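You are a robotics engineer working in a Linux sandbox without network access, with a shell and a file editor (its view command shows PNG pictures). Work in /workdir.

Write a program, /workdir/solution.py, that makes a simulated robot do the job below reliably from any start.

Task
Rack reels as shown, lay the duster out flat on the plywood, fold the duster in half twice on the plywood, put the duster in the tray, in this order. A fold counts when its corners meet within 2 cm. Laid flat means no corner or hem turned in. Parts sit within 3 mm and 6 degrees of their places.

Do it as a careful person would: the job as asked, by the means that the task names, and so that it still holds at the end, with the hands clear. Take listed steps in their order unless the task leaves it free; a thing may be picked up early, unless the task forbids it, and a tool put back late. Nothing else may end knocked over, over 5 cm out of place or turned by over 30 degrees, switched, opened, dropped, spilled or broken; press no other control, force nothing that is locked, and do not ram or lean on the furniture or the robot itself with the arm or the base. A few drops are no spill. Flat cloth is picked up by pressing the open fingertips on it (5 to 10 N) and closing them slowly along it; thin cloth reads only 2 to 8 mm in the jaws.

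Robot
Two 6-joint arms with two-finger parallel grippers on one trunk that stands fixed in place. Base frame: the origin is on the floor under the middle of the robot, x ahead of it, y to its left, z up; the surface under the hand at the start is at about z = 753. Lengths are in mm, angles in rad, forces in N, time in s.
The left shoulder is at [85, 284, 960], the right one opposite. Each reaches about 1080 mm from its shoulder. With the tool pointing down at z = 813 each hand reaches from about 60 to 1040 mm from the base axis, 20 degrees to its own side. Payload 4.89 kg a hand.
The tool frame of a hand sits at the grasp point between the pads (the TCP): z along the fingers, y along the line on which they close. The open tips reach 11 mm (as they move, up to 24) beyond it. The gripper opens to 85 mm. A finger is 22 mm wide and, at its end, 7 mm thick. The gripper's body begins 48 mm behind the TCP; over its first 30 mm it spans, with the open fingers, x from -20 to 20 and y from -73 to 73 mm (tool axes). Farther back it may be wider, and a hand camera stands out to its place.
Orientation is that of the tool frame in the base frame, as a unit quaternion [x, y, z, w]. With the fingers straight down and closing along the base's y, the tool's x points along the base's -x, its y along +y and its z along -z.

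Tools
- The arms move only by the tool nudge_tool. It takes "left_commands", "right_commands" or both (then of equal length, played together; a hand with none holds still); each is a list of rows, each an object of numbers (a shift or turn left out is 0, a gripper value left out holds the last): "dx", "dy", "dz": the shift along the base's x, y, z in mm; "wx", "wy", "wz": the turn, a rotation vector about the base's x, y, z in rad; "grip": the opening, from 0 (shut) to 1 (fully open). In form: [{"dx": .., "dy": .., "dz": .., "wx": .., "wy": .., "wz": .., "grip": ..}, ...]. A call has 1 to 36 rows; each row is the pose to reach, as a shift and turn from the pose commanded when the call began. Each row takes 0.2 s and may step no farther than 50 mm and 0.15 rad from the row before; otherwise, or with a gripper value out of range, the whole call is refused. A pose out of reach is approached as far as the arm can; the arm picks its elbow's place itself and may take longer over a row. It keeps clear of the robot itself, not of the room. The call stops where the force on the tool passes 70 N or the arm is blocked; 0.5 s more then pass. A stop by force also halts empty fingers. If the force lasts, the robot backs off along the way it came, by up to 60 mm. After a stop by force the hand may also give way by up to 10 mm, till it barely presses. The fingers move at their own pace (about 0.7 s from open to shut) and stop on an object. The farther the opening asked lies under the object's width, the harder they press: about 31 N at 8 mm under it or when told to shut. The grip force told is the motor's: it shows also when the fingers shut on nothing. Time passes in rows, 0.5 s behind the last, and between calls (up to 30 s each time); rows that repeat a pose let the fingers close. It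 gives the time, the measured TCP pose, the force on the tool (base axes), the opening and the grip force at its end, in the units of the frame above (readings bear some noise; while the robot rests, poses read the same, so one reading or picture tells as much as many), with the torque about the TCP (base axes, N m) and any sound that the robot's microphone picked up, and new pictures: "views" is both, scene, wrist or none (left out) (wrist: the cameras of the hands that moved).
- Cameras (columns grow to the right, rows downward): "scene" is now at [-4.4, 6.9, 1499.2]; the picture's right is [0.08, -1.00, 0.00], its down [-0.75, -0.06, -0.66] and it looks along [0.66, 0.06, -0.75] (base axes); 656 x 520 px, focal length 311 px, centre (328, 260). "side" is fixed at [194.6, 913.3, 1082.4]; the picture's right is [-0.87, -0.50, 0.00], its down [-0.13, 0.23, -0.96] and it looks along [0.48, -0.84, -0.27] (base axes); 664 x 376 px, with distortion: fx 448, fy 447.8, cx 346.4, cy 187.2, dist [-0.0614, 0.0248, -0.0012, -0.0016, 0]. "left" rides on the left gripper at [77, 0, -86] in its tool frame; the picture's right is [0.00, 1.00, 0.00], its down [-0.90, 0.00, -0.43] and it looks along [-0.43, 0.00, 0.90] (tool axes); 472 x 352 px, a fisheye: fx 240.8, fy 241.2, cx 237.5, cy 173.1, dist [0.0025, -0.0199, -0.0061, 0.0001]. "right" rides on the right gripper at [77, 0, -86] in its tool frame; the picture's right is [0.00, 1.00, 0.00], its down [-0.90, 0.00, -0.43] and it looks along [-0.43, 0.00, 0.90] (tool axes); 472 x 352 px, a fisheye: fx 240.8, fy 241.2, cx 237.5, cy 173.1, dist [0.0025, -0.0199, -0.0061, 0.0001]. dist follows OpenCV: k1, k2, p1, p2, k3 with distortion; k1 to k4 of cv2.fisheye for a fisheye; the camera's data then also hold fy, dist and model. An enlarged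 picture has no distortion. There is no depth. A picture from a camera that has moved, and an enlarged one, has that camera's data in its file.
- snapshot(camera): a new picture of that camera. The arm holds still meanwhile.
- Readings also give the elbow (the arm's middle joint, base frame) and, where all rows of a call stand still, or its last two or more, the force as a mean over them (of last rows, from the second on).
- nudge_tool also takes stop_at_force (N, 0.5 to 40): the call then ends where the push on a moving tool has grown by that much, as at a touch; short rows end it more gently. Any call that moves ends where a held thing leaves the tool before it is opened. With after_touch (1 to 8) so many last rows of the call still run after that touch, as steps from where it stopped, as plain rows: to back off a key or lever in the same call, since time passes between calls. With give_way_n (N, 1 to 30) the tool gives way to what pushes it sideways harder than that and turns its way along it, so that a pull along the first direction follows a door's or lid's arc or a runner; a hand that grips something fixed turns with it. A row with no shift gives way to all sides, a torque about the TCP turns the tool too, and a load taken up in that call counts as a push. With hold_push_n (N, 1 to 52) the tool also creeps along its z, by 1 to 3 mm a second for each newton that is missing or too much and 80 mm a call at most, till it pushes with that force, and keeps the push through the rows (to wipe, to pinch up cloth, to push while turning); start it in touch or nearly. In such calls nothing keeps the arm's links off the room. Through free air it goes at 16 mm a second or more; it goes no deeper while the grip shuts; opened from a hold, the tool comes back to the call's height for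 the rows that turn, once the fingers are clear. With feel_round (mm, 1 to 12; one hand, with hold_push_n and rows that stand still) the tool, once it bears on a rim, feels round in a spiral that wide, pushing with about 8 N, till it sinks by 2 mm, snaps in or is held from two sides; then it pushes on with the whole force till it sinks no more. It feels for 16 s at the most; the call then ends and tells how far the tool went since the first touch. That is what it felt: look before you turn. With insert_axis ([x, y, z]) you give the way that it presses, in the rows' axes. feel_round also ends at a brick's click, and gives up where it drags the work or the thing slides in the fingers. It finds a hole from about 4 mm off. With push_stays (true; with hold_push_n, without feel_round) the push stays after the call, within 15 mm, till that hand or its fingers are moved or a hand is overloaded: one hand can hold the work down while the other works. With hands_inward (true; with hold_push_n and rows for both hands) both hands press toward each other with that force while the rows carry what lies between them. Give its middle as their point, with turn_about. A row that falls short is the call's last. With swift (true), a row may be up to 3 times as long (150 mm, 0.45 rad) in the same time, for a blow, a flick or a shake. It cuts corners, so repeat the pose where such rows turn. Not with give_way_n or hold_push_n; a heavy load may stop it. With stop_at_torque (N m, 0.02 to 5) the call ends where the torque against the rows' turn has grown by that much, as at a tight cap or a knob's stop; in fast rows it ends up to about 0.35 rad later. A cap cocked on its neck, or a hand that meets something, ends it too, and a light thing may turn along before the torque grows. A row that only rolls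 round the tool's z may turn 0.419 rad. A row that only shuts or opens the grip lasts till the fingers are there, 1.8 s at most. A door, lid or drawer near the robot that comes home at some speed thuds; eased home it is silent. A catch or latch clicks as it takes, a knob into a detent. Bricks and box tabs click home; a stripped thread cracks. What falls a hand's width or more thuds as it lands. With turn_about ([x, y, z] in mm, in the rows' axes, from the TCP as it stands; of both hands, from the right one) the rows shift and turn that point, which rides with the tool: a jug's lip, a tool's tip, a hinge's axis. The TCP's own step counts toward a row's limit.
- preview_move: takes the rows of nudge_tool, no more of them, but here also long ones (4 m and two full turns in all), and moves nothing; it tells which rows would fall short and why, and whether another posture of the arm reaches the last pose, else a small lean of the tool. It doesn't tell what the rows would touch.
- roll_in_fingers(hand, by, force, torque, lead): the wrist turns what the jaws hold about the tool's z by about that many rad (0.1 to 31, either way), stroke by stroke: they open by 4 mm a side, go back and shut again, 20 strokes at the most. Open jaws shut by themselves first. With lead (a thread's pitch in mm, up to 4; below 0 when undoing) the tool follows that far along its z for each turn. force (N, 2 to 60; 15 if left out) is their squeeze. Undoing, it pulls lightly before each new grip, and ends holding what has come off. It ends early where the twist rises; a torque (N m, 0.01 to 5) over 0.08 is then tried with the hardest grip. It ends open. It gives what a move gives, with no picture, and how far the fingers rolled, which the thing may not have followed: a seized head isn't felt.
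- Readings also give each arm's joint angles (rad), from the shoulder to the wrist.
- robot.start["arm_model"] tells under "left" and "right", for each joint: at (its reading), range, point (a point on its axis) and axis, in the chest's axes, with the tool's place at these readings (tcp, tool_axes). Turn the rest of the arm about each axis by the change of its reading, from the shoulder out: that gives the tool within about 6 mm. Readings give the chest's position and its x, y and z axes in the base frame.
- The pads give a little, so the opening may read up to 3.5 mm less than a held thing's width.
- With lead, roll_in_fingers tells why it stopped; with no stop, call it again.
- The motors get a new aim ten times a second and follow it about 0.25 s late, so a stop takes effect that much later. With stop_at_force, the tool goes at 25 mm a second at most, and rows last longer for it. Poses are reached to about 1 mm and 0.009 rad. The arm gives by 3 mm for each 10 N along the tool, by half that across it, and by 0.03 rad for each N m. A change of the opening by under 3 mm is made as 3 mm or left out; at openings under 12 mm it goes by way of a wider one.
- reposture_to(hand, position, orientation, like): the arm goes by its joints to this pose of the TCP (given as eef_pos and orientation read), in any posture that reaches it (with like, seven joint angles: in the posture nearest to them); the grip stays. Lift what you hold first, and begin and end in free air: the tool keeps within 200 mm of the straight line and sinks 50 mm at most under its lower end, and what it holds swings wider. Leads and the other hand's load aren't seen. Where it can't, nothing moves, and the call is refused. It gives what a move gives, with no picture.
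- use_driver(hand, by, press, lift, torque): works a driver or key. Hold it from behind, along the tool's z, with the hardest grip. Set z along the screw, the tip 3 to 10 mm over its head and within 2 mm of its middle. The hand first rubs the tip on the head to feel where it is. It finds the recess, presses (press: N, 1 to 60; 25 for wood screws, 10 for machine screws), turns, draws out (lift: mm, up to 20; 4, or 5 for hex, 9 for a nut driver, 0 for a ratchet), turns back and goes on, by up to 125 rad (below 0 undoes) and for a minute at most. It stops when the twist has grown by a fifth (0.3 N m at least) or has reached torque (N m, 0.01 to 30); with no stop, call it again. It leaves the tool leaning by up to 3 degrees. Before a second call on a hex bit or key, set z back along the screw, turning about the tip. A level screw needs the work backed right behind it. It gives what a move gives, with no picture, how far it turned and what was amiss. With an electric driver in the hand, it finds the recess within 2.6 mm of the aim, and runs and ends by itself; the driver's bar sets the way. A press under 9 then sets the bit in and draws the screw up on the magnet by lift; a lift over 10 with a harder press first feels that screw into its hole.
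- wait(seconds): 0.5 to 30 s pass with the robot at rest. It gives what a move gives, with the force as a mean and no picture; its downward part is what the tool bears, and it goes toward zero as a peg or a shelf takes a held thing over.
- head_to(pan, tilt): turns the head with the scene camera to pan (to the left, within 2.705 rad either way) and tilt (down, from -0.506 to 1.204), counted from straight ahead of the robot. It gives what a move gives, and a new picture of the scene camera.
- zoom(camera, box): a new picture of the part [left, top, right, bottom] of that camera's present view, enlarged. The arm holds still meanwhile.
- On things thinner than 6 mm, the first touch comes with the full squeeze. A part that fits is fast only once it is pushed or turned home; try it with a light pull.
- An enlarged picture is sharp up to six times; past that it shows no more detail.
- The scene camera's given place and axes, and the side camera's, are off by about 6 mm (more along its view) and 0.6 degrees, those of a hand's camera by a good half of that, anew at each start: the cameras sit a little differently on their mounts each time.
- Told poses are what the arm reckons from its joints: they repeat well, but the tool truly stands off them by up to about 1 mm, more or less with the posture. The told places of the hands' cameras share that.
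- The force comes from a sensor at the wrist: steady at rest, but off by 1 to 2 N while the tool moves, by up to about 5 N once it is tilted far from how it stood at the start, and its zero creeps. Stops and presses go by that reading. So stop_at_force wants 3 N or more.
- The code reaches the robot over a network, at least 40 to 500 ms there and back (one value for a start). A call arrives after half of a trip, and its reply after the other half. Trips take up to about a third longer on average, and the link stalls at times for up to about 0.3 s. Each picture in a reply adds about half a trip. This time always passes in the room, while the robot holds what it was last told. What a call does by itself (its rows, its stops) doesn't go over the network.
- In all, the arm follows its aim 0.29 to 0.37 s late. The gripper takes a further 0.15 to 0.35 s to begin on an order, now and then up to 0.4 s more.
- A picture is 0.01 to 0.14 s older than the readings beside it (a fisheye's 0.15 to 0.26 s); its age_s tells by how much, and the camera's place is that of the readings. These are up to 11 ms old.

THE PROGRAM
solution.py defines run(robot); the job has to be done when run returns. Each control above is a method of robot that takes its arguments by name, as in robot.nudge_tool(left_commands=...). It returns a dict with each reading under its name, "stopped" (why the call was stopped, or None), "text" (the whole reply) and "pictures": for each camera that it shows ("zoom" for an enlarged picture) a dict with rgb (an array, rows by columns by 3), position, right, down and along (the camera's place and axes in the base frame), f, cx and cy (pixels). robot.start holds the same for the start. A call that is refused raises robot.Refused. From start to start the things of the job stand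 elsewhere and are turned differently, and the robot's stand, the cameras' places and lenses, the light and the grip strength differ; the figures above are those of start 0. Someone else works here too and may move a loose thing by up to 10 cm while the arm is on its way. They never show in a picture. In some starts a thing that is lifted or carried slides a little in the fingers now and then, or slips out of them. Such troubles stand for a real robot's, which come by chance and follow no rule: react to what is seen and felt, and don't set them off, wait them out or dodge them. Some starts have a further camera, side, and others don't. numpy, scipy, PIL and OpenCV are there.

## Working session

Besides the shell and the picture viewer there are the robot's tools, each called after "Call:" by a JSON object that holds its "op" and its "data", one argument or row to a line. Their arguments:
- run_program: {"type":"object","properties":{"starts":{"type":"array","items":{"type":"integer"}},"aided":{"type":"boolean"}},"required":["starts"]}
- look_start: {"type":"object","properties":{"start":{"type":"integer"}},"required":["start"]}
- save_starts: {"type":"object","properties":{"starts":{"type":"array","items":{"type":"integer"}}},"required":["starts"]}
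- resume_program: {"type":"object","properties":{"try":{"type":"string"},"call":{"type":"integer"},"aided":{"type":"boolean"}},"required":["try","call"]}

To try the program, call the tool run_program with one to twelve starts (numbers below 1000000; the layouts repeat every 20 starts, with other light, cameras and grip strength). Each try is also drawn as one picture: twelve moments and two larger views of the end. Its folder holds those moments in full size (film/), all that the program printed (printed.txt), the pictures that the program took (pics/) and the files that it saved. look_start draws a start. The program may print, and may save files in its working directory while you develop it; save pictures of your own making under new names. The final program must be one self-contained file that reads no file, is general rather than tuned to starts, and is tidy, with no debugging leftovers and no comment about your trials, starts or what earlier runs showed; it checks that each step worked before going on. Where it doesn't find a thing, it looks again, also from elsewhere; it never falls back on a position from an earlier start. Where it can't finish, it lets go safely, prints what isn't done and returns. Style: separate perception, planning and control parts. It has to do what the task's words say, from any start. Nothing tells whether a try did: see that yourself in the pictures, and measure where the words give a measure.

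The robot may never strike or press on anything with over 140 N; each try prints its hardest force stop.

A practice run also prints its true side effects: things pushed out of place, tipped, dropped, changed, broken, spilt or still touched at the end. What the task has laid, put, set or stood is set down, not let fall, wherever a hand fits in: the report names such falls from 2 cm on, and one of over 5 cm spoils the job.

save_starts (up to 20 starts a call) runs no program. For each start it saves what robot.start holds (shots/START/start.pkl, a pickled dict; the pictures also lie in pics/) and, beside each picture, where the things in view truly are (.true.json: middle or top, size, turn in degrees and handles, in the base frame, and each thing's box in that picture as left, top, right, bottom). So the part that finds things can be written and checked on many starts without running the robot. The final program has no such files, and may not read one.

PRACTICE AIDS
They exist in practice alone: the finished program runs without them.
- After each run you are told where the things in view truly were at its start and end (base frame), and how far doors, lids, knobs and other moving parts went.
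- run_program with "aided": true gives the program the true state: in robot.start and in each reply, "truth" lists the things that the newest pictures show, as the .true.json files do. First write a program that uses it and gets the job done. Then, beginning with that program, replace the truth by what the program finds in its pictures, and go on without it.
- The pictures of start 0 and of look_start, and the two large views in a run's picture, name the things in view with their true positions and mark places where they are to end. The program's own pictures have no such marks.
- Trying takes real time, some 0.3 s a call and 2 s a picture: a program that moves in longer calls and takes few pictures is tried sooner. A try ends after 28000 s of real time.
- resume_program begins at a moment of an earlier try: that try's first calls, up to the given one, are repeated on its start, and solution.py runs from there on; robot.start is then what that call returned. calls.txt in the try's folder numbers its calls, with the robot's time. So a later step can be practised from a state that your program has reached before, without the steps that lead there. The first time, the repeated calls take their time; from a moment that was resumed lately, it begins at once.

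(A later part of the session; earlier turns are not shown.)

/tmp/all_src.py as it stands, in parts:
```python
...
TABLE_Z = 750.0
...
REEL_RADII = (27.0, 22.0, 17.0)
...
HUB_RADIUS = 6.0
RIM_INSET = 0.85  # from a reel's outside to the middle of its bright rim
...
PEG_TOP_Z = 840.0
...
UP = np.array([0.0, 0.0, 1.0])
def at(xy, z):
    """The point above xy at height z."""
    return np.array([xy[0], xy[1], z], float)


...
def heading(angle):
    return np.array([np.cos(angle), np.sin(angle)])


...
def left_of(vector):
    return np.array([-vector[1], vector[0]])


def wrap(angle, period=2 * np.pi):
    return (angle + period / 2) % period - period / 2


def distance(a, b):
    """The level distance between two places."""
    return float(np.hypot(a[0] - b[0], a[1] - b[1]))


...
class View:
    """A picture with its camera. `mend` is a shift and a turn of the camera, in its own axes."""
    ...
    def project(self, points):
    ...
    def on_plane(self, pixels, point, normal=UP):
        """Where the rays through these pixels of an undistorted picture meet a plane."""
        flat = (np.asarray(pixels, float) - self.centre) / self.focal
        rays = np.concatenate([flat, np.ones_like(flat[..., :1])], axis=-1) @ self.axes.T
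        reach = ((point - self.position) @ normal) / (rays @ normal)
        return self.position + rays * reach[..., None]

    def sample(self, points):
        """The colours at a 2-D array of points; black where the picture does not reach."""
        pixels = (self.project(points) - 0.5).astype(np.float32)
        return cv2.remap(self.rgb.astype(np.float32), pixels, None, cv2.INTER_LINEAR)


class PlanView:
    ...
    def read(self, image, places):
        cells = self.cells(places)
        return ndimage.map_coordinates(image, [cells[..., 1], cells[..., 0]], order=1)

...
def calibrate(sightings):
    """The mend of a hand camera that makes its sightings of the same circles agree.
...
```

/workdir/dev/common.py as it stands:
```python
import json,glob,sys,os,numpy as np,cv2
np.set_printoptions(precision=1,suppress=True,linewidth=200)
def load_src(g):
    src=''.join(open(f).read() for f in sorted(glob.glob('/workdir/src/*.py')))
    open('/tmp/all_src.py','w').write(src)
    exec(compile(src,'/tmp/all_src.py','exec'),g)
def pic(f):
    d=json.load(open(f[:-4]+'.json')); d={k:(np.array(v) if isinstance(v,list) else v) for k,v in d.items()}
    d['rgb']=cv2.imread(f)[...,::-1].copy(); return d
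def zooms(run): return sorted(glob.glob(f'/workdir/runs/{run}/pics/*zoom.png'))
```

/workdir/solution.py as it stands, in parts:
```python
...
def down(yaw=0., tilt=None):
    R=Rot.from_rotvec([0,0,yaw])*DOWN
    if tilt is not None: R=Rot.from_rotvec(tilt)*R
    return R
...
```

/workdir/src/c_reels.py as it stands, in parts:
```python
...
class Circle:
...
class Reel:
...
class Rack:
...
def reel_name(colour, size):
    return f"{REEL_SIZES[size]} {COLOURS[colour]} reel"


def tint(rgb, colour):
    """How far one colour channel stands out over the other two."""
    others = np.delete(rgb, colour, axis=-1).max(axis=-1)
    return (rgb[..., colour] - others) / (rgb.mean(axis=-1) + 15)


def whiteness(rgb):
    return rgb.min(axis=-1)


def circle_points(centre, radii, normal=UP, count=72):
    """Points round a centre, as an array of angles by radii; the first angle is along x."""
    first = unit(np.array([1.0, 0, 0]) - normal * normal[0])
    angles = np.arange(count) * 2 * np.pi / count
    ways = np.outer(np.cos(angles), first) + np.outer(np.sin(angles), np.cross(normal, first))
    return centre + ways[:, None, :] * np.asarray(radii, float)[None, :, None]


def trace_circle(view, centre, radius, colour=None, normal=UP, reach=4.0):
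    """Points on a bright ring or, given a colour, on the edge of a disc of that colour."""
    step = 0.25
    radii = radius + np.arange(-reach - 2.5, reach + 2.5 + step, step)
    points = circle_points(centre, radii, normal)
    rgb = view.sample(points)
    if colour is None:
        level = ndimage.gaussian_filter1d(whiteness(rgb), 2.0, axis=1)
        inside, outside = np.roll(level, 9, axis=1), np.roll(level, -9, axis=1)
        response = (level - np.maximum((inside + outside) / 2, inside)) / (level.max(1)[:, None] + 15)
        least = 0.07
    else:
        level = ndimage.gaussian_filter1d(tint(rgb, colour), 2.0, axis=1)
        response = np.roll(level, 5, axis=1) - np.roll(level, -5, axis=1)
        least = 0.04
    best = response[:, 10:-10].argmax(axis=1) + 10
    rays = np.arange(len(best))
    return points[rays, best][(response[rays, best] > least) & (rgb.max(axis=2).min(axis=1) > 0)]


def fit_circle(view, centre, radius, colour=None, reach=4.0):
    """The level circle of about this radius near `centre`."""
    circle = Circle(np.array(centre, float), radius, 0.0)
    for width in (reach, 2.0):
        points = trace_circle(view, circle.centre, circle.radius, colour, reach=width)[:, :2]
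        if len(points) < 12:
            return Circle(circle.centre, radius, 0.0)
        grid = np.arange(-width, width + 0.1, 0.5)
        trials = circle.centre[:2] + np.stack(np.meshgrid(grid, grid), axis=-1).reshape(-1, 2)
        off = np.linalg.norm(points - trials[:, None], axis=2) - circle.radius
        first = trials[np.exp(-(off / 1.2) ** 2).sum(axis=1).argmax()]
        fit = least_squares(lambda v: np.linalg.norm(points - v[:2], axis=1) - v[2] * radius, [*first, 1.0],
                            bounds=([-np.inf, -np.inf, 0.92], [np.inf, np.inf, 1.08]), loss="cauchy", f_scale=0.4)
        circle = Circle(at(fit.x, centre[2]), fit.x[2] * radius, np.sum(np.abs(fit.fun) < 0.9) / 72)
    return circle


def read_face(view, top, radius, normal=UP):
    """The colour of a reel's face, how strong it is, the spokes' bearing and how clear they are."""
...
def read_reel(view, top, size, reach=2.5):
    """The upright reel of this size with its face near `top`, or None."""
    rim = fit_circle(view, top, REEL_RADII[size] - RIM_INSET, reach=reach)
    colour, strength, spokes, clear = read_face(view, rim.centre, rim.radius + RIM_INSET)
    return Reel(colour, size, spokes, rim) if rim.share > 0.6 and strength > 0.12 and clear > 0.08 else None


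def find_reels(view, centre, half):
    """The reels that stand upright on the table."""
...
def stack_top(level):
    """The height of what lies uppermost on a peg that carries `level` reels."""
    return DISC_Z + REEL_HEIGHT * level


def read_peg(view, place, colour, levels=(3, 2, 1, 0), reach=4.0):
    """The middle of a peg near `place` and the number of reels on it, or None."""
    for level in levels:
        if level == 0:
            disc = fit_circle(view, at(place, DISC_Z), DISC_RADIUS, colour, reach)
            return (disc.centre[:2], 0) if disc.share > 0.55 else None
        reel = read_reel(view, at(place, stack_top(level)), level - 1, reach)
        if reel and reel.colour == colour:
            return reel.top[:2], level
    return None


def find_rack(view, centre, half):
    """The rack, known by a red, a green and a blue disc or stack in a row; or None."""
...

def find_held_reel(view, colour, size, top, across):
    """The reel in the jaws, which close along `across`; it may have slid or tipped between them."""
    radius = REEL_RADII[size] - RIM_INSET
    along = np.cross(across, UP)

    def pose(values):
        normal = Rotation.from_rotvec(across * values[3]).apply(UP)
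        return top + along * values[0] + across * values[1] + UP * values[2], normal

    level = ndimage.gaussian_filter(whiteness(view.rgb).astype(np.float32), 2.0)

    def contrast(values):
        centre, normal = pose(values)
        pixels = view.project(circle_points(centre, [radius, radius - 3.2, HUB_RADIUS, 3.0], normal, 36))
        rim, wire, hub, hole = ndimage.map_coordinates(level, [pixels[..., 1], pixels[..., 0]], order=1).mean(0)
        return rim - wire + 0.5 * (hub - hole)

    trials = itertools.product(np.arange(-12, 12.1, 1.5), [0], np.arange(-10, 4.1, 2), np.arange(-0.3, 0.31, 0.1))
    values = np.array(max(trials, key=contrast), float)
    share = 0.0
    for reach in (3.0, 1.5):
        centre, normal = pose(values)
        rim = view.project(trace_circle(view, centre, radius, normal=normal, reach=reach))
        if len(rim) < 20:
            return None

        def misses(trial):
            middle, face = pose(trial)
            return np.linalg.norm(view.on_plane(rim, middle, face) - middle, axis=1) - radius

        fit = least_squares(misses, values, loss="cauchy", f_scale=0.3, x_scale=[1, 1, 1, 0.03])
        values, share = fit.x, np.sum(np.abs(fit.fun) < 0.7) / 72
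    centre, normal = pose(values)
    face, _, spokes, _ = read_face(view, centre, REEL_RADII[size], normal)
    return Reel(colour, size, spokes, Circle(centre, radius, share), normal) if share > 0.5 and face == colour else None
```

View /workdir/dev/o.png

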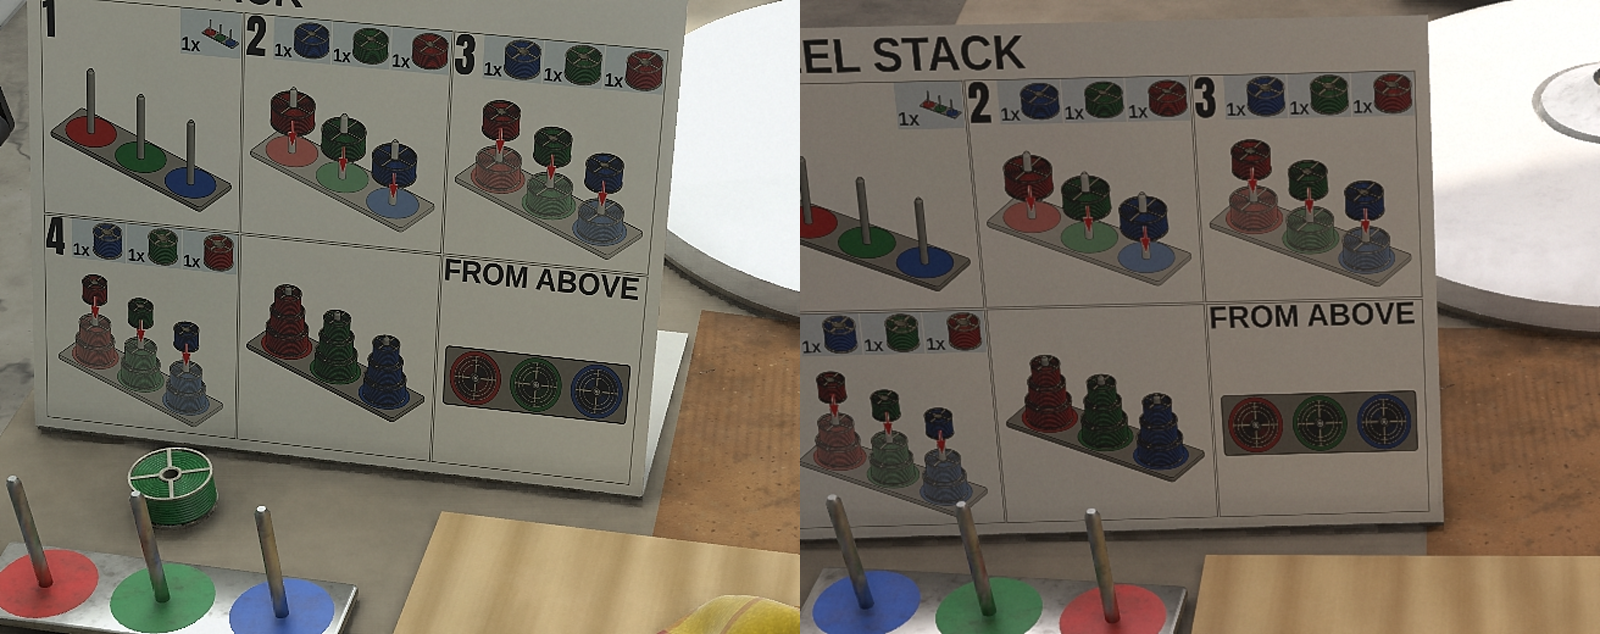

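```bash
cd /workdir && python3 - <<'EOF'
s=open('src/c_reels.py').read()
a=s.index('def trace_circle'); b=s.index('def fit_circle')
s=s[:a]+'''def rim_ridge(rgb):
    """How much each place along a ray looks like the middle of a reel's bright rim."""
    level = ndimage.gaussian_filter1d(whiteness(rgb), 2.0, axis=1)
    inside, outside = np.roll(level, 9, axis=1), np.roll(level, -9, axis=1)
    return (level - np.maximum((inside + outside) / 2, inside)) / (level.max(axis=1)[:, None] + 15)


def rim_edge(rgb):
    """How much each place along a ray looks like the inner edge of a rim that is seen from close by."""
    level = ndimage.gaussian_filter1d(whiteness(rgb), 1.0, axis=1)
    return (np.roll(level, -2, axis=1) - np.roll(level, 2, axis=1)) / (level.max(axis=1)[:, None] + 15)


def disc_edge(rgb, colour):
    """How much each place along a ray looks like the edge of a coloured disc."""
    level = ndimage.gaussian_filter1d(tint(rgb, colour), 2.0, axis=1)
    return 1.7 * (np.roll(level, 5, axis=1) - np.roll(level, -5, axis=1))


def trace_circle(view, centre, radius, feature, reach, normal=UP):
    """The points near a circle where rays from its middle meet the feature."""
    points = circle_points(centre, radius + np.arange(-reach - 2.5, reach + 2.6, 0.25), normal)
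    rgb = view.sample(points)
    response = feature(rgb)
    rays, best = np.arange(len(points)), response[:, 10:-10].argmax(axis=1) + 10
    return points[rays, best][(response[rays, best] > 0.07) & (rgb.max(axis=2).min(axis=1) > 0)]


'''+s[b:]
s=s.replace('def fit_circle(view, centre, radius, colour=None, reach=4.0):','def fit_circle(view, centre, radius, feature, reach):')
s=s.replace('trace_circle(view, circle.centre, circle.radius, colour, reach=width)','trace_circle(view, circle.centre, circle.radius, feature, width)')
s=s.replace('REEL_RADII[size] - RIM_INSET, reach=reach)','REEL_RADII[size] - RIM_INSET, rim_ridge, reach)')
s=s.replace('DISC_RADIUS, colour, reach)','DISC_RADIUS, lambda rgb: disc_edge(rgb, colour), reach)')
a=s.index('def find_held_reel')
s=s[:a]+'''def find_held_reel(view, colour, size, top, across):
    """The reel in the jaws, which close along `across`; it may have slid or tipped between them."""
    rim, inner = REEL_RADII[size] - RIM_INSET, REEL_RADII[size] - 2 * RIM_INSET
    along = np.cross(across, UP)
    level = ndimage.gaussian_filter(whiteness(view.rgb).astype(np.float32), 1.5)

    def placed(values):
        normal = UP * np.cos(values[3]) + along * np.sin(values[3])
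        return top + along * values[0] + across * values[1] + UP * values[2], normal

    def contrast(values):
        centre, normal = placed(values)
        pixels = view.project(circle_points(centre, [rim, rim - 3.2, HUB_RADIUS, 3.0], normal, 36))
        band, wire, hub, hole = ndimage.map_coordinates(level, [pixels[..., 1], pixels[..., 0]], order=1).mean(0)
        return band - wire + 0.5 * (hub - hole)

    trials = itertools.product(np.arange(-12, 12.1, 1.5), [-1.5, 0, 1.5], np.arange(-10, 6.1, 2),
                               np.arange(-0.3, 0.31, 0.1))
    values = np.array(max(trials, key=contrast), float)
    for radius, feature, reach in ((rim, rim_ridge, 3.0), (inner, rim_edge, 1.5), (inner, rim_edge, 1.0)):
        centre, normal = placed(values)
        pixels = view.project(trace_circle(view, centre, radius, feature, reach, normal))
        if len(pixels) < 20:
            return None

        def misses(trial):
            middle, face = placed(trial)
            return np.linalg.norm(view.on_plane(pixels, middle, face) - middle, axis=1) - radius

        fit = least_squares(misses, values, loss="cauchy", f_scale=0.3, x_scale=[1, 1, 1, 0.03])
        values = fit.x
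    centre, normal = placed(values)
    face, _, spokes, _ = read_face(view, centre, REEL_RADII[size], normal)
    circle = Circle(centre, rim, np.sum(np.abs(fit.fun) < 0.6) / 72)
    return Reel(colour, size, spokes, circle, normal) if circle.share > 0.5 and face == colour else None


'''
open('src/c_reels.py','w').write(s)
EOF
cat > src/f_plan.py <<'EOF'
# ======================================================================================
# Planning: hand poses
# ======================================================================================

OPEN = 85.0
CAMERA_AHEAD, CAMERA_BEHIND = 77.0, 86.0  # a hand camera's place along the tool's x and -z
TRAVEL_Z = 895.0  # at this height the fingers and a reel in them pass over the pegs


@dataclass
class Pose:
    """Where a hand is to be; a gap of None leaves the fingers as they are."""
    position: np.ndarray
    rotation: Rotation
    gap: float = None

    def shifted(self, shift):
        return Pose(self.position + shift, self.rotation, self.gap)

    def raised_to(self, z):
        return Pose(at(self.position, z), self.rotation, self.gap)

    def with_gap(self, gap):
        return Pose(self.position, self.rotation, gap)


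def facing_down(yaw):
    """Fingers straight down. At yaw 0 they close along y and the camera is on the robot's side."""
    return Rotation.from_rotvec(UP * yaw) * Rotation.from_quat([0, 1, 0, 0])


def tip_reach(gap):
    """How far the fingertips stand beyond the TCP; they swing on links 57 mm long."""
    return np.sqrt(57.0 ** 2 - max(gap / 2 - 6.3, 0) ** 2) - 33.0


def viewing_pose(target, yaw, height):
    """The pose whose camera, `height` over the table, has the target in the middle of its free view."""
    camera = np.asarray(target[:2]) - heading(yaw) * 0.25 * height
    return Pose(at(camera + heading(yaw) * CAMERA_AHEAD, TABLE_Z + height - CAMERA_BEHIND), facing_down(yaw))


def clearance(tips, yaw, gap, posts):
    """The least room between a downright hand and upright posts (x, y, radius, height of the top)."""
    parts = np.array([  # middle and half size ahead, half size across, underside above the tips
        [0, 11, gap / 2 + 9, 0], [0, 19, gap / 2 + 28, 25], [0, 22, 73, 62], [-CAMERA_AHEAD, 24, 24, 85]])
    posts = np.reshape(posts, (-1, 1, 4))
    offset = posts[..., :2] - tips[:2]
    ahead = np.maximum(np.abs(offset @ heading(yaw) - parts[:, 0]) - parts[:, 1], 0)
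    across = np.maximum(np.abs(offset @ left_of(heading(yaw))) - parts[:, 2], 0)
    beside, above = np.hypot(ahead, across) - posts[..., 2], tips[2] + parts[:, 3] - posts[..., 3]
    room = np.where((beside > 0) & (above > 0), np.hypot(beside, above), np.maximum(beside, above))
    return room.min(initial=1000.0)


def rack_posts(rack):
    """The rack's pegs and what is stacked on them, as posts."""
    pegs = [(*rack.peg(colour), 4.0, PEG_TOP_Z) for colour in range(3)]
    return pegs + [(*rack.peg(colour), REEL_RADII[level], stack_top(level + 1))
                   for colour in range(3) for level in range(rack.levels[colour])]


def grip_depth(size):
    """How far the fingertips reach down a reel's side; a deeper grip on a large one puts the peg in the palm."""
    return 9.5 if size == 0 else 13.0


def plan_reel_grasp(reel, others, rack):
    """The yaw and the pose, still open, that take a reel with most room and the camera on the robot's side."""
    gap = 2 * reel.radius + 18
    tips = reel.top - UP * grip_depth(reel.size)
    posts = rack_posts(rack) + [(*other.top[:2], other.radius, other.top[2]) for other in others]
    yaw = max(np.arange(-1.5, 1.51, 0.05),
              key=lambda y: min(clearance(tips, y, gap, posts), 16) - abs(y) - 14 * max(abs(y) - 0.7, 0))
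    return yaw, Pose(tips + UP * tip_reach(2 * reel.radius), facing_down(yaw), gap)


def plan_reel_seat(hand, held, peg, axis):
    """The pose that has the held reel level on its place on a peg, with its spokes square to the rack."""
    level = Rotation.from_rotvec(np.cross(held.normal, UP))
    turn = Rotation.from_rotvec(UP * wrap(axis - held.spokes, np.pi / 2)) * level
    return Pose(at(peg, stack_top(held.size + 1)) + turn.apply(hand.position - held.top), turn * hand.rotation)


EOF
cat > src/h_control.py <<'EOF'
# ======================================================================================
# Control
# ======================================================================================

WIDE_BOX = [90, 5, 385, 250]  # the part of a hand camera's picture that the fingers leave free
NEAR_BOX = [142, 90, 332, 280]  # the part that shows the jaws and what lies under them
ROWS_PER_CALL = 36


class Trouble(Exception):
    """A step did not work; the job looks again and makes another attempt."""


class Arms:
    """Moves the hands through poses and keeps the newest readings."""

    def __init__(self, robot):
        self.robot = robot
        self.reading = robot.start
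        self.mend = {"left": np.zeros(6), "right": np.zeros(6)}

    def pose(self, hand):
        return Pose(np.array(self.reading[hand + "_eef_pos"], float),
                    Rotation.from_quat(self.reading[hand + "_orientation"]))

    def gap(self, hand):
        return self.reading[hand + "_finger_gap"]

    def look(self, hand, box=WIDE_BOX):
        return View(self.robot.zoom(camera=hand, box=box)["pictures"]["zoom"], self.mend[hand])

    def play(self, tracks, **options):
        """Run one pose a row for each hand; tell why the robot stopped early, or None."""
        origins = {hand: self.pose(hand) for hand in tracks}
        for first in range(0, len(next(iter(tracks.values()))), ROWS_PER_CALL):
            commands = {}
            for hand, track in tracks.items():
                poses = track[first:first + ROWS_PER_CALL]
                commands[hand + "_commands"] = [self.row(origins[hand], pose) for pose in poses]
                origins[hand] = poses[-1]
            self.reading = self.robot.nudge_tool(views="none", **commands, **options)
            if self.reading["stopped"]:
                break
        return self.reading["stopped"]

    @staticmethod
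    def row(origin, pose):
        turn = (pose.rotation * origin.rotation.inv()).as_rotvec()
        row = dict(zip(("dx", "dy", "dz", "wx", "wy", "wz"), map(float, [*(pose.position - origin.position), *turn])))
        if pose.gap is not None:
            row["grip"] = float(np.clip(pose.gap / OPEN, 0, 1))
        return row

    def tracks(self, paths, step):
        """Cut the hands' paths into rows, so that the hands pass their waypoints together."""
        tracks = {hand: [self.pose(hand)] for hand in paths}
        for goals in zip(*paths.values()):
            legs = [(track, track[-1], goal, goal.position - track[-1].position,
                     (goal.rotation * track[-1].rotation.inv()).as_rotvec())
                    for track, goal in zip(tracks.values(), goals)]
            count = max(int(max(np.linalg.norm(shift) / step, np.linalg.norm(turn) / 0.14)) + 1
                        for *_, shift, turn in legs)
            for track, start, goal, shift, turn in legs:
                track += [Pose(start.position + shift * share, Rotation.from_rotvec(turn * share) * start.rotation,
                               goal.gap) for share in np.arange(1, count + 1) / count]
        return {hand: track[1:] for hand, track in tracks.items()}

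    def move(self, step=48.0, rest=0, **paths):
        """Move through free air, and stand still for `rest` rows at the end."""
        tracks = {hand: track + track[-1:] * rest for hand, track in self.tracks(paths, step).items()}
        stopped = self.play(tracks)
        if stopped:
            raise Trouble(f"a move was cut short: {stopped}")
        for hand, path in paths.items():
            if np.linalg.norm(self.pose(hand).position - path[-1].position) > 12:
                raise Trouble(f"the {hand} hand did not reach its place")

    def feel(self, force, **goals):
        """Move slowly to the goals or to the first touch; tell whether there was one."""
        return bool(self.play(self.tracks({hand: [goal] for hand, goal in goals.items()}, 10.0), stop_at_force=force))

    def set_gap(self, **gaps):
        self.play({hand: [self.pose(hand).with_gap(gap)] for hand, gap in gaps.items()})

    def rise(self, hand, z):
        """Go straight up to height z, unless the hand is there already."""
        if self.pose(hand).position[2] < z - 3:
            self.move(**{hand: [self.pose(hand).raised_to(z)]})


EOF
cat > src/j_reeljob.py <<'EOF'
# ======================================================================================
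# The job: racking the reels
# ======================================================================================

class GiveUp(Exception):
    """A step cannot be finished."""


class Racking:
    """Stacks the reels on their pegs with the left hand: first the large, then the medium, then the small."""

    def __init__(self, arms):
        self.arms = arms
        self.area = arms.pose("left").position[:2] + [60.0, 0.0]
        self.reels = {}
        self.rack = None
        self.taken_from = None

    def run(self):
        self.survey()
        self.calibrate_camera()
        setbacks = 0
        while self.wanted():
            try:
                reel, yaw = self.pick(self.wanted()[0])
                self.place(reel, yaw)
                if not self.wanted():
                    self.area = self.rack.middle
                    self.survey()
            except Trouble as trouble:
                log("TROUBLE", trouble)  #DEV
                setbacks += 1
                self.put_back()
                if setbacks > 10:
                    raise GiveUp(trouble)
                self.survey()

    def wanted(self):
        """The reels that are not yet on the rack, in the order in which they are to go on it."""
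        return [(colour, size) for size in range(3) for colour in (2, 1, 0) if self.rack.levels[colour] <= size]

    def view_from(self, target, yaw, height):
        self.arms.rise("left", TRAVEL_Z)
        self.arms.move(left=[viewing_pose(target, yaw, height)], rest=2)
        return self.arms.look("left")

    def note_reels(self, view, centre, half):
        """Take down the loose reels that a view shows."""
        found = [reel for reel in find_reels(view, centre, half)
                 if self.rack is None or min(distance(reel.top, self.rack.peg(c)) for c in range(3)) > 35]
        found = {(reel.colour, reel.size): reel for reel in reversed(found)}
        self.reels.update(found)
        return found

    def survey(self):
        """Find the rack and every reel that is still loose, looking from further places as needed."""
        self.reels, self.rack = {}, None
        for shift, yaw in (((0, 0), 0), ((0, 0), 0.7), ((100, 0), -0.5), ((-120, 0), 0), ((0, -220), 0),
                           ((0, 160), 0), ((-100, -350), -0.5), ((100, -350), 0)):
            target = np.minimum(self.area + shift, [760.0, np.inf])
            view = self.view_from(target, yaw, 420)
            self.rack = self.rack or find_rack(view, target, 400)
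            self.note_reels(view, target, 400)
            log("survey", target, self.rack, sorted(self.reels))  #DEV
            if self.rack and all(key in self.reels for key in self.wanted()):
                self.reels = {key: self.reels[key] for key in self.wanted()}
                self.area = np.mean([reel.top[:2] for reel in self.reels.values()] + [self.rack.middle], axis=0)
                return
        lost = [reel_name(*key) for key in self.wanted() if key not in self.reels] if self.rack else ["rack"]
        raise GiveUp("not found: " + ", ".join(lost))

    def calibrate_camera(self):
        """Learn how the hand camera sits on its mount by looking at the reels from several sides."""
        sightings = []
        for yaw, height in ((0.0, 420), (1.0, 330), (0.0, 250), (-1.0, 330)):
            view = self.view_from(self.area, yaw, height)
            sightings += [(view, key, reel.rim, reel.radius - RIM_INSET)
                          for key, reel in self.note_reels(view, self.area, 330).items()]
        sightings = [s for s in sightings if distance(s[2].centre, self.reels[s[1]].top) < 25]
        if sightings:
            self.arms.mend["left"] = calibrate(sightings)
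        view = View(view.picture, self.arms.mend["left"])
        self.rack = find_rack(view, self.area, 400) or self.rack
        self.note_reels(view, self.area, 330)
        log("mend", self.arms.mend["left"][:3], np.degrees(self.arms.mend["left"][3:]) * 10, len(sightings), self.rack)  #DEV

    def plan_grasp(self, key):
        return plan_reel_grasp(self.reels[key], [r for k, r in self.reels.items() if k != key], self.rack)

    def pick(self, key):
        """Take a reel, after a last look from right above it."""
        arms = self.arms
        for _ in range(3):
            expected = self.reels[key].top
            yaw, grasp = self.plan_grasp(key)
            arms.rise("left", TRAVEL_Z)
            arms.move(left=[grasp.raised_to(TRAVEL_Z)], rest=2)
            if key not in self.note_reels(arms.look("left"), expected, 170):
                raise Trouble(f"the {reel_name(*key)} is no longer where it was")
            if distance(self.reels[key].top, expected) < 12:
                break
        reel = self.reels[key]
        yaw, grasp = self.plan_grasp(key)
        log("pick", reel_name(*key), reel.top, "moved", reel.top - expected, "err", terr(reel_name(*key), reel.top), "yaw %.2f" % yaw)  #DEV
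        arms.move(left=[grasp.raised_to(TRAVEL_Z - 15), grasp.shifted(UP * (grip_depth(reel.size) + 8))], step=35)
        if arms.feel(6, left=grasp):
            raise Trouble(f"the fingers met something above the {reel_name(*key)}")
        arms.set_gap(left=0.0)
        if not -4.5 < arms.gap("left") - 2 * reel.radius < 2.5:
            arms.set_gap(left=grasp.gap)
            raise Trouble(f"the jaws did not close on the {reel_name(*key)}")
        self.taken_from = grasp
        del self.reels[key]
        return reel, yaw

    def place(self, reel, yaw):
        """Bring the held reel over its peg, look at both, and thread it on."""
        arms, name = self.arms, reel_name(reel.colour, reel.size)
        for attempt in range(4):
            facing = wrap(yaw + self.rack.axis - reel.spokes, np.pi / 2)
            hover = Pose(at(self.rack.peg(reel.colour) + heading(facing) * 20, TRAVEL_Z + 10), facing_down(facing))
            arms.move(left=[arms.pose("left").raised_to(TRAVEL_Z), hover], step=40, rest=2)
            view, hand = arms.look("left", NEAR_BOX), arms.pose("left")
            top = hand.position + UP * (grip_depth(reel.size) - tip_reach(2 * reel.radius))
            held = find_held_reel(view, reel.colour, reel.size, top, at(left_of(heading(facing)), 0))
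            if held is None or arms.gap("left") < 2 * reel.radius - 5:
                raise Trouble(f"the {name} does not sit in the jaws")
            peg = read_peg(view, self.rack.peg(reel.colour), reel.colour, [reel.size], reach=6.0)
            log("held", held.top - top, np.degrees(held.normal[:2]), "%.2f" % held.rim.share, "err", terr(name, held.top), "peg", peg and peg[0] - self.rack.peg(reel.colour), "err", peg and perr(reel.colour, peg[0], self.rack))  #DEV
            if peg is None:
                self.find_rack_again()
                if self.rack.levels[reel.colour] != reel.size:
                    raise Trouble(f"the peg is not ready for the {name}")
            elif self.thread(plan_reel_seat(hand, held, peg[0], self.rack.axis), reel.size, attempt > 0):
                arms.set_gap(left=2 * reel.radius + 11)
                self.taken_from = None
                self.rack.levels[reel.colour] += 1
                arms.rise("left", TRAVEL_Z)
                return
        raise Trouble(f"the {name} did not go onto its peg")

    def find_rack_again(self):
        for yaw in (0.0, 0.7, -0.7):
            target = (self.area + self.rack.middle) / 2
            rack = find_rack(self.view_from(target, yaw, 380), self.rack.middle, 300)
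            if rack:
                self.rack = rack
                return
        raise Trouble("the rack is not to be seen")

    def thread(self, seat, size, search):
        """Lower the held reel over the peg to its seat; with `search`, feel for the peg if it is missed."""
        arms = self.arms
        run = PEG_TOP_Z - stack_top(size)
        arms.move(left=[seat.shifted(UP * (run + 14)), seat.shifted(UP * (run + 5))], step=25)
        arms.feel(7, left=seat.shifted(-UP * 3))
        if search and arms.pose("left").position[2] > seat.position[2] + run - 8:
            arms.play({"left": [arms.pose("left")] * 2}, hold_push_n=5, feel_round=5)
            arms.feel(7, left=arms.pose("left").raised_to(seat.position[2] - 3))
        log("thread", arms.pose("left").position - seat.position, arms.reading["left_force"], arms.reading["stopped"])  #DEV
        return arms.pose("left").position[2] < seat.position[2] + 6 and arms.gap("left") > 2 * REEL_RADII[size] - 5

    def put_back(self):
        """Set a reel that is still in the jaws down where it was taken, and lift the hand clear."""
        arms, place = self.arms, self.taken_from
        self.taken_from = None
        if place and arms.gap("left") > 20:
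            arms.rise("left", TRAVEL_Z)
            over = place.with_gap(None)
            arms.move(left=[over.raised_to(TRAVEL_Z), over.shifted(UP * 45)])
            arms.feel(5, left=over.shifted(-UP * 8))
            arms.set_gap(left=place.gap)
        arms.rise("left", TRAVEL_Z)


EOF
cat > src/z_run.py <<'EOF'
def run(robot):
    arms = Arms(robot)
    arms.rise("right", 1050)
    arms.move(right=[Pose(np.array([450.0, -480.0, 1080.0]), facing_down(0))])
    Racking(arms).run()
EOF
cat > dev/hooks.py <<'EOF'


# ---------------- dev hooks ----------------
np.set_printoptions(precision=1, suppress=True, linewidth=220)
_T = {}
_now = [0.0]
def log(*a):
    with open("log.txt", "a") as f: print("[%.1f]" % _now[0], *a, file=f)
def terr(name, p):
    return (np.asarray(p[:2]) - _T[name]["centre"][:2]) if name in _T else None
def perr(colour, p, rack):
    if "reel rack" not in _T: return None
    t = _T["reel rack"]; ax = np.radians(t["yaw"]); ax = rack.axis + wrap(ax - rack.axis, np.pi)
    return p - (np.array(t["centre"][:2]) + heading(ax) * 76 * (1 - colour))
def tcloth():
    t = _T.get("duster")
    return t and (np.array(t["own_corners"]).astype(int).tolist(), t["top_z"], t["lies_open"])
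class _Spy:
    def __init__(s, robot):
        s._r = robot; s.start = robot.start; s.Refused = robot.Refused; s.n = 0; s.note(robot.start)
    def note(s, r):
        for t in r.get("truth") or []: _T[t["name"] + ("_top" if "top" in t else "")] = t
        _now[0] = r.get("time", _now[0])
    def __getattr__(s, k):
        f = getattr(s._r, k)
        def g(**kw):
            r = f(**kw); s.note(r); s.n += 1
            if k == "nudge_tool":
                with open("moves.txt", "a") as o:
                    print(s.n, "[%.1f]" % r["time"], {a: (len(b) if isinstance(b, list) else b) for a, b in kw.items() if a != "views"},
                          *[f"| {h[0]} {np.array(r[h+'_eef_pos'])} F{np.array(r[h+'_force'])} gap {r[h+'_finger_gap']} gf {r[h+'_grip_force']}" for h in ("left", "right") if h + "_commands" in kw],
                          r["text"].split("time:")[0].strip()[:300].replace("\n", " "), file=o)
            if k == "zoom":
                import json
                with open("truths.jsonl", "a") as o: print(json.dumps(dict(n=s.n, truth=r.get("truth"))), file=o)
            return r
        return g
_run = run
def run(robot):
    import traceback
    try: _dev(_Spy(robot))
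    except Exception:
        log(traceback.format_exc()); print(traceback.format_exc()[-600:])
_dev = _run
EOF
cat > dev/build.sh <<'EOF'
#!/bin/bash
# build.sh [final | extra.py]
cd /workdir
if [ "$1" = final ]; then cat src/*.py | grep -v '#DEV$' > solution.py
else cat src/*.py dev/hooks.py ${1:+dev/$1} > solution.py; fi
python3 -c "import ast;ast.parse(open('/workdir/solution.py').read())" && wc -l solution.py
EOF
chmod +x dev/build.sh; dev/build.sh; cd dev; cat > t1.py <<'EOF'
from common import *
import time
load_src(globals())
for n,size,d in (('007',0,54),('010',0,54),('022',1,44),('025',1,44),('037',2,34),('041',2,34)):
    p=pic(f'/workdir/runs/014_start0/pics/{n}_zoom.png'); v=View(p)
    tcp=p['position']+np.array([0,77,-86]); top=tcp+UP*(13-tip_reach(d)); t0=time.time()
    r=find_held_reel(v,0,size,top,np.array([1.,0,0]))
    print(n,r and (r.top-top,r.normal.round(3).tolist(),r.rim.share,np.degrees(r.spokes)),time.time()-t0)
for s in range(20):
    T={}
    for f in glob.glob(f'/workdir/shots/{s}/**/*.true.json',recursive=True):
        d=json.load(open(f)); d=d if isinstance(d,list) else d.get('things',d)
        for t in d: T[t['name']+('_top' if 'top' in t else '')]=t
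    rack=Rack(np.array(T['reel rack']['centre'][:2]),np.radians(T['reel rack']['yaw']),[0,0,0])
    R={(c,z):Reel(c,z,0,Circle(at(T[reel_name(c,z)]['centre'],774),1,1)) for z in range(3) for c in (2,1,0) if reel_name(c,z) in T}
    out=[]
    for k in list(R):
        r=R.pop(k); yaw,g=plan_reel_grasp(r,R.values(),rack)
        cl=clearance(r.top-UP*grip_depth(r.size),yaw,g.gap,rack_posts(rack)+[(*o.top[:2],o.radius,774) for o in R.values()])
        out.append('%.1f/%d%s'%(yaw,cl,'B' if r.top[0]>rack.middle[0] else '')); rack.levels[k[0]]+=1
    print(s,*out)
EOF
python3 t1.py
```

```text
790 solution.py
007 (array([ 1. , -2.6,  3.2]), [0.0, -0.012, 1.0], np.float64(0.9166666666666666), np.float32(9.346121)) 0.25304317474365234
010 (array([ 0.6, -3.2,  2.7]), [0.0, -0.006, 1.0], np.float64(0.9305555555555556), np.float32(8.480117)) 0.2454526424407959
022 (array([ 0.3, -2.3,  1.9]), [0.0, -0.006, 1.0], np.float64(0.8888888888888888), np.float32(-12.844807)) 0.2499709129333496
025 (array([ 0.7, -2.3,  2.2]), [0.0, -0.007, 1.0], np.float64(0.9027777777777778), np.float32(-12.2986145)) 0.25269579887390137
037 (array([ 0.3, -3.8,  2.5]), [0.0, -0.009, 1.0], np.float64(0.8333333333333334), np.float32(-10.252395)) 0.2474815845489502
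041 (array([ 0.4, -3.7,  2.3]), [0.0, -0.011, 1.0], np.float64(0.875), np.float32(-11.84961)) 0.25351905822753906
0 0.0/23 0.7/16 0.0/43 -0.1/17 0.7/17 0.0/72 0.0/104 0.0/53 0.0/265
1 0.0/16 0.0/23 0.0/36 0.0/26 0.0/36 0.0/55 0.0/70 0.0/38 0.0/202
2 0.0/17 0.4/16 0.0/60 0.0/25 0.0/38 -0.3/17 0.0/26 -0.6/17 0.0/250
3 0.4/16 -0.7/16 0.0/53 0.0/54 -0.5/16 0.0/31 0.0/29 -0.2/16 0.0/264
4 0.0/41 0.7/17B 0.6/16 0.0/32 -0.9/15 0.0/72 0.0/29 0.0/172 0.0/134
5 0.0/16 0.0/17 0.0/66 -0.5/16 0.0/28 0.0/32 0.0/55 0.9/15 0.0/174
6 0.0/45 0.0/27 0.0/32 0.0/30 0.0/40 0.0/50 0.0/138 0.0/62 0.0/288
7 0.0/26 0.0/24 0.0/41 -0.6/18B 0.0/32 0.0/50 -0.5/17 0.0/34 0.0/147
8 0.0/48 0.0/29 0.0/16 0.7/17 0.0/46 0.0/37 0.0/25 0.0/17 0.0/250
9 0.0/19 0.4/14 0.0/35 0.0/35 -0.2/16 0.0/19 0.0/77 0.0/87 0.0/173
10 0.8/15 -0.4/16 0.0/47 -0.0/16 0.0/34 0.0/73 0.0/86 0.0/99 0.0/253
11 0.0/21 0.4/16 0.0/53 0.4/15 0.0/24 0.0/18 0.0/25 0.0/77 0.0/263
12 0.0/33 -0.6/16 0.0/30 0.0/28 0.7/17B 0.0/72 0.0/19 0.0/106 0.0/236
13 0.0/17 0.2/16 0.0/35 0.0/10B -0.7/16 0.0/75 0.0/60 0.0/124 0.0/65
14 0.0/18 -0.2/16 0.0/52 0.5/16 0.0/50 0.0/57 0.0/141 0.0/58 0.0/198
15 0.0/16 0.0/30 0.0/35 0.0/73 0.1/16 0.0/26 0.0/43 0.0/46 0.0/297
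16 0.5/16 0.0/39 0.0/39 0.8/15B -0.3/18B 0.2/17 0.0/25 0.0/99 0.0/130
17 -0.5/16 0.0/33 0.0/37 -0.2/17 0.0/36 0.0/35 0.0/73 0.0/80 0.0/234
18 0.0/48 0.0/43 0.0/20 -0.4/16 0.0/72 0.0/51 0.0/17 0.0/44 0.0/278
19 0.0/45 0.0/38 -0.1/12B 0.0/37 -0.4/17 0.7/16 0.0/102 0.0/221 -0.2/17
```

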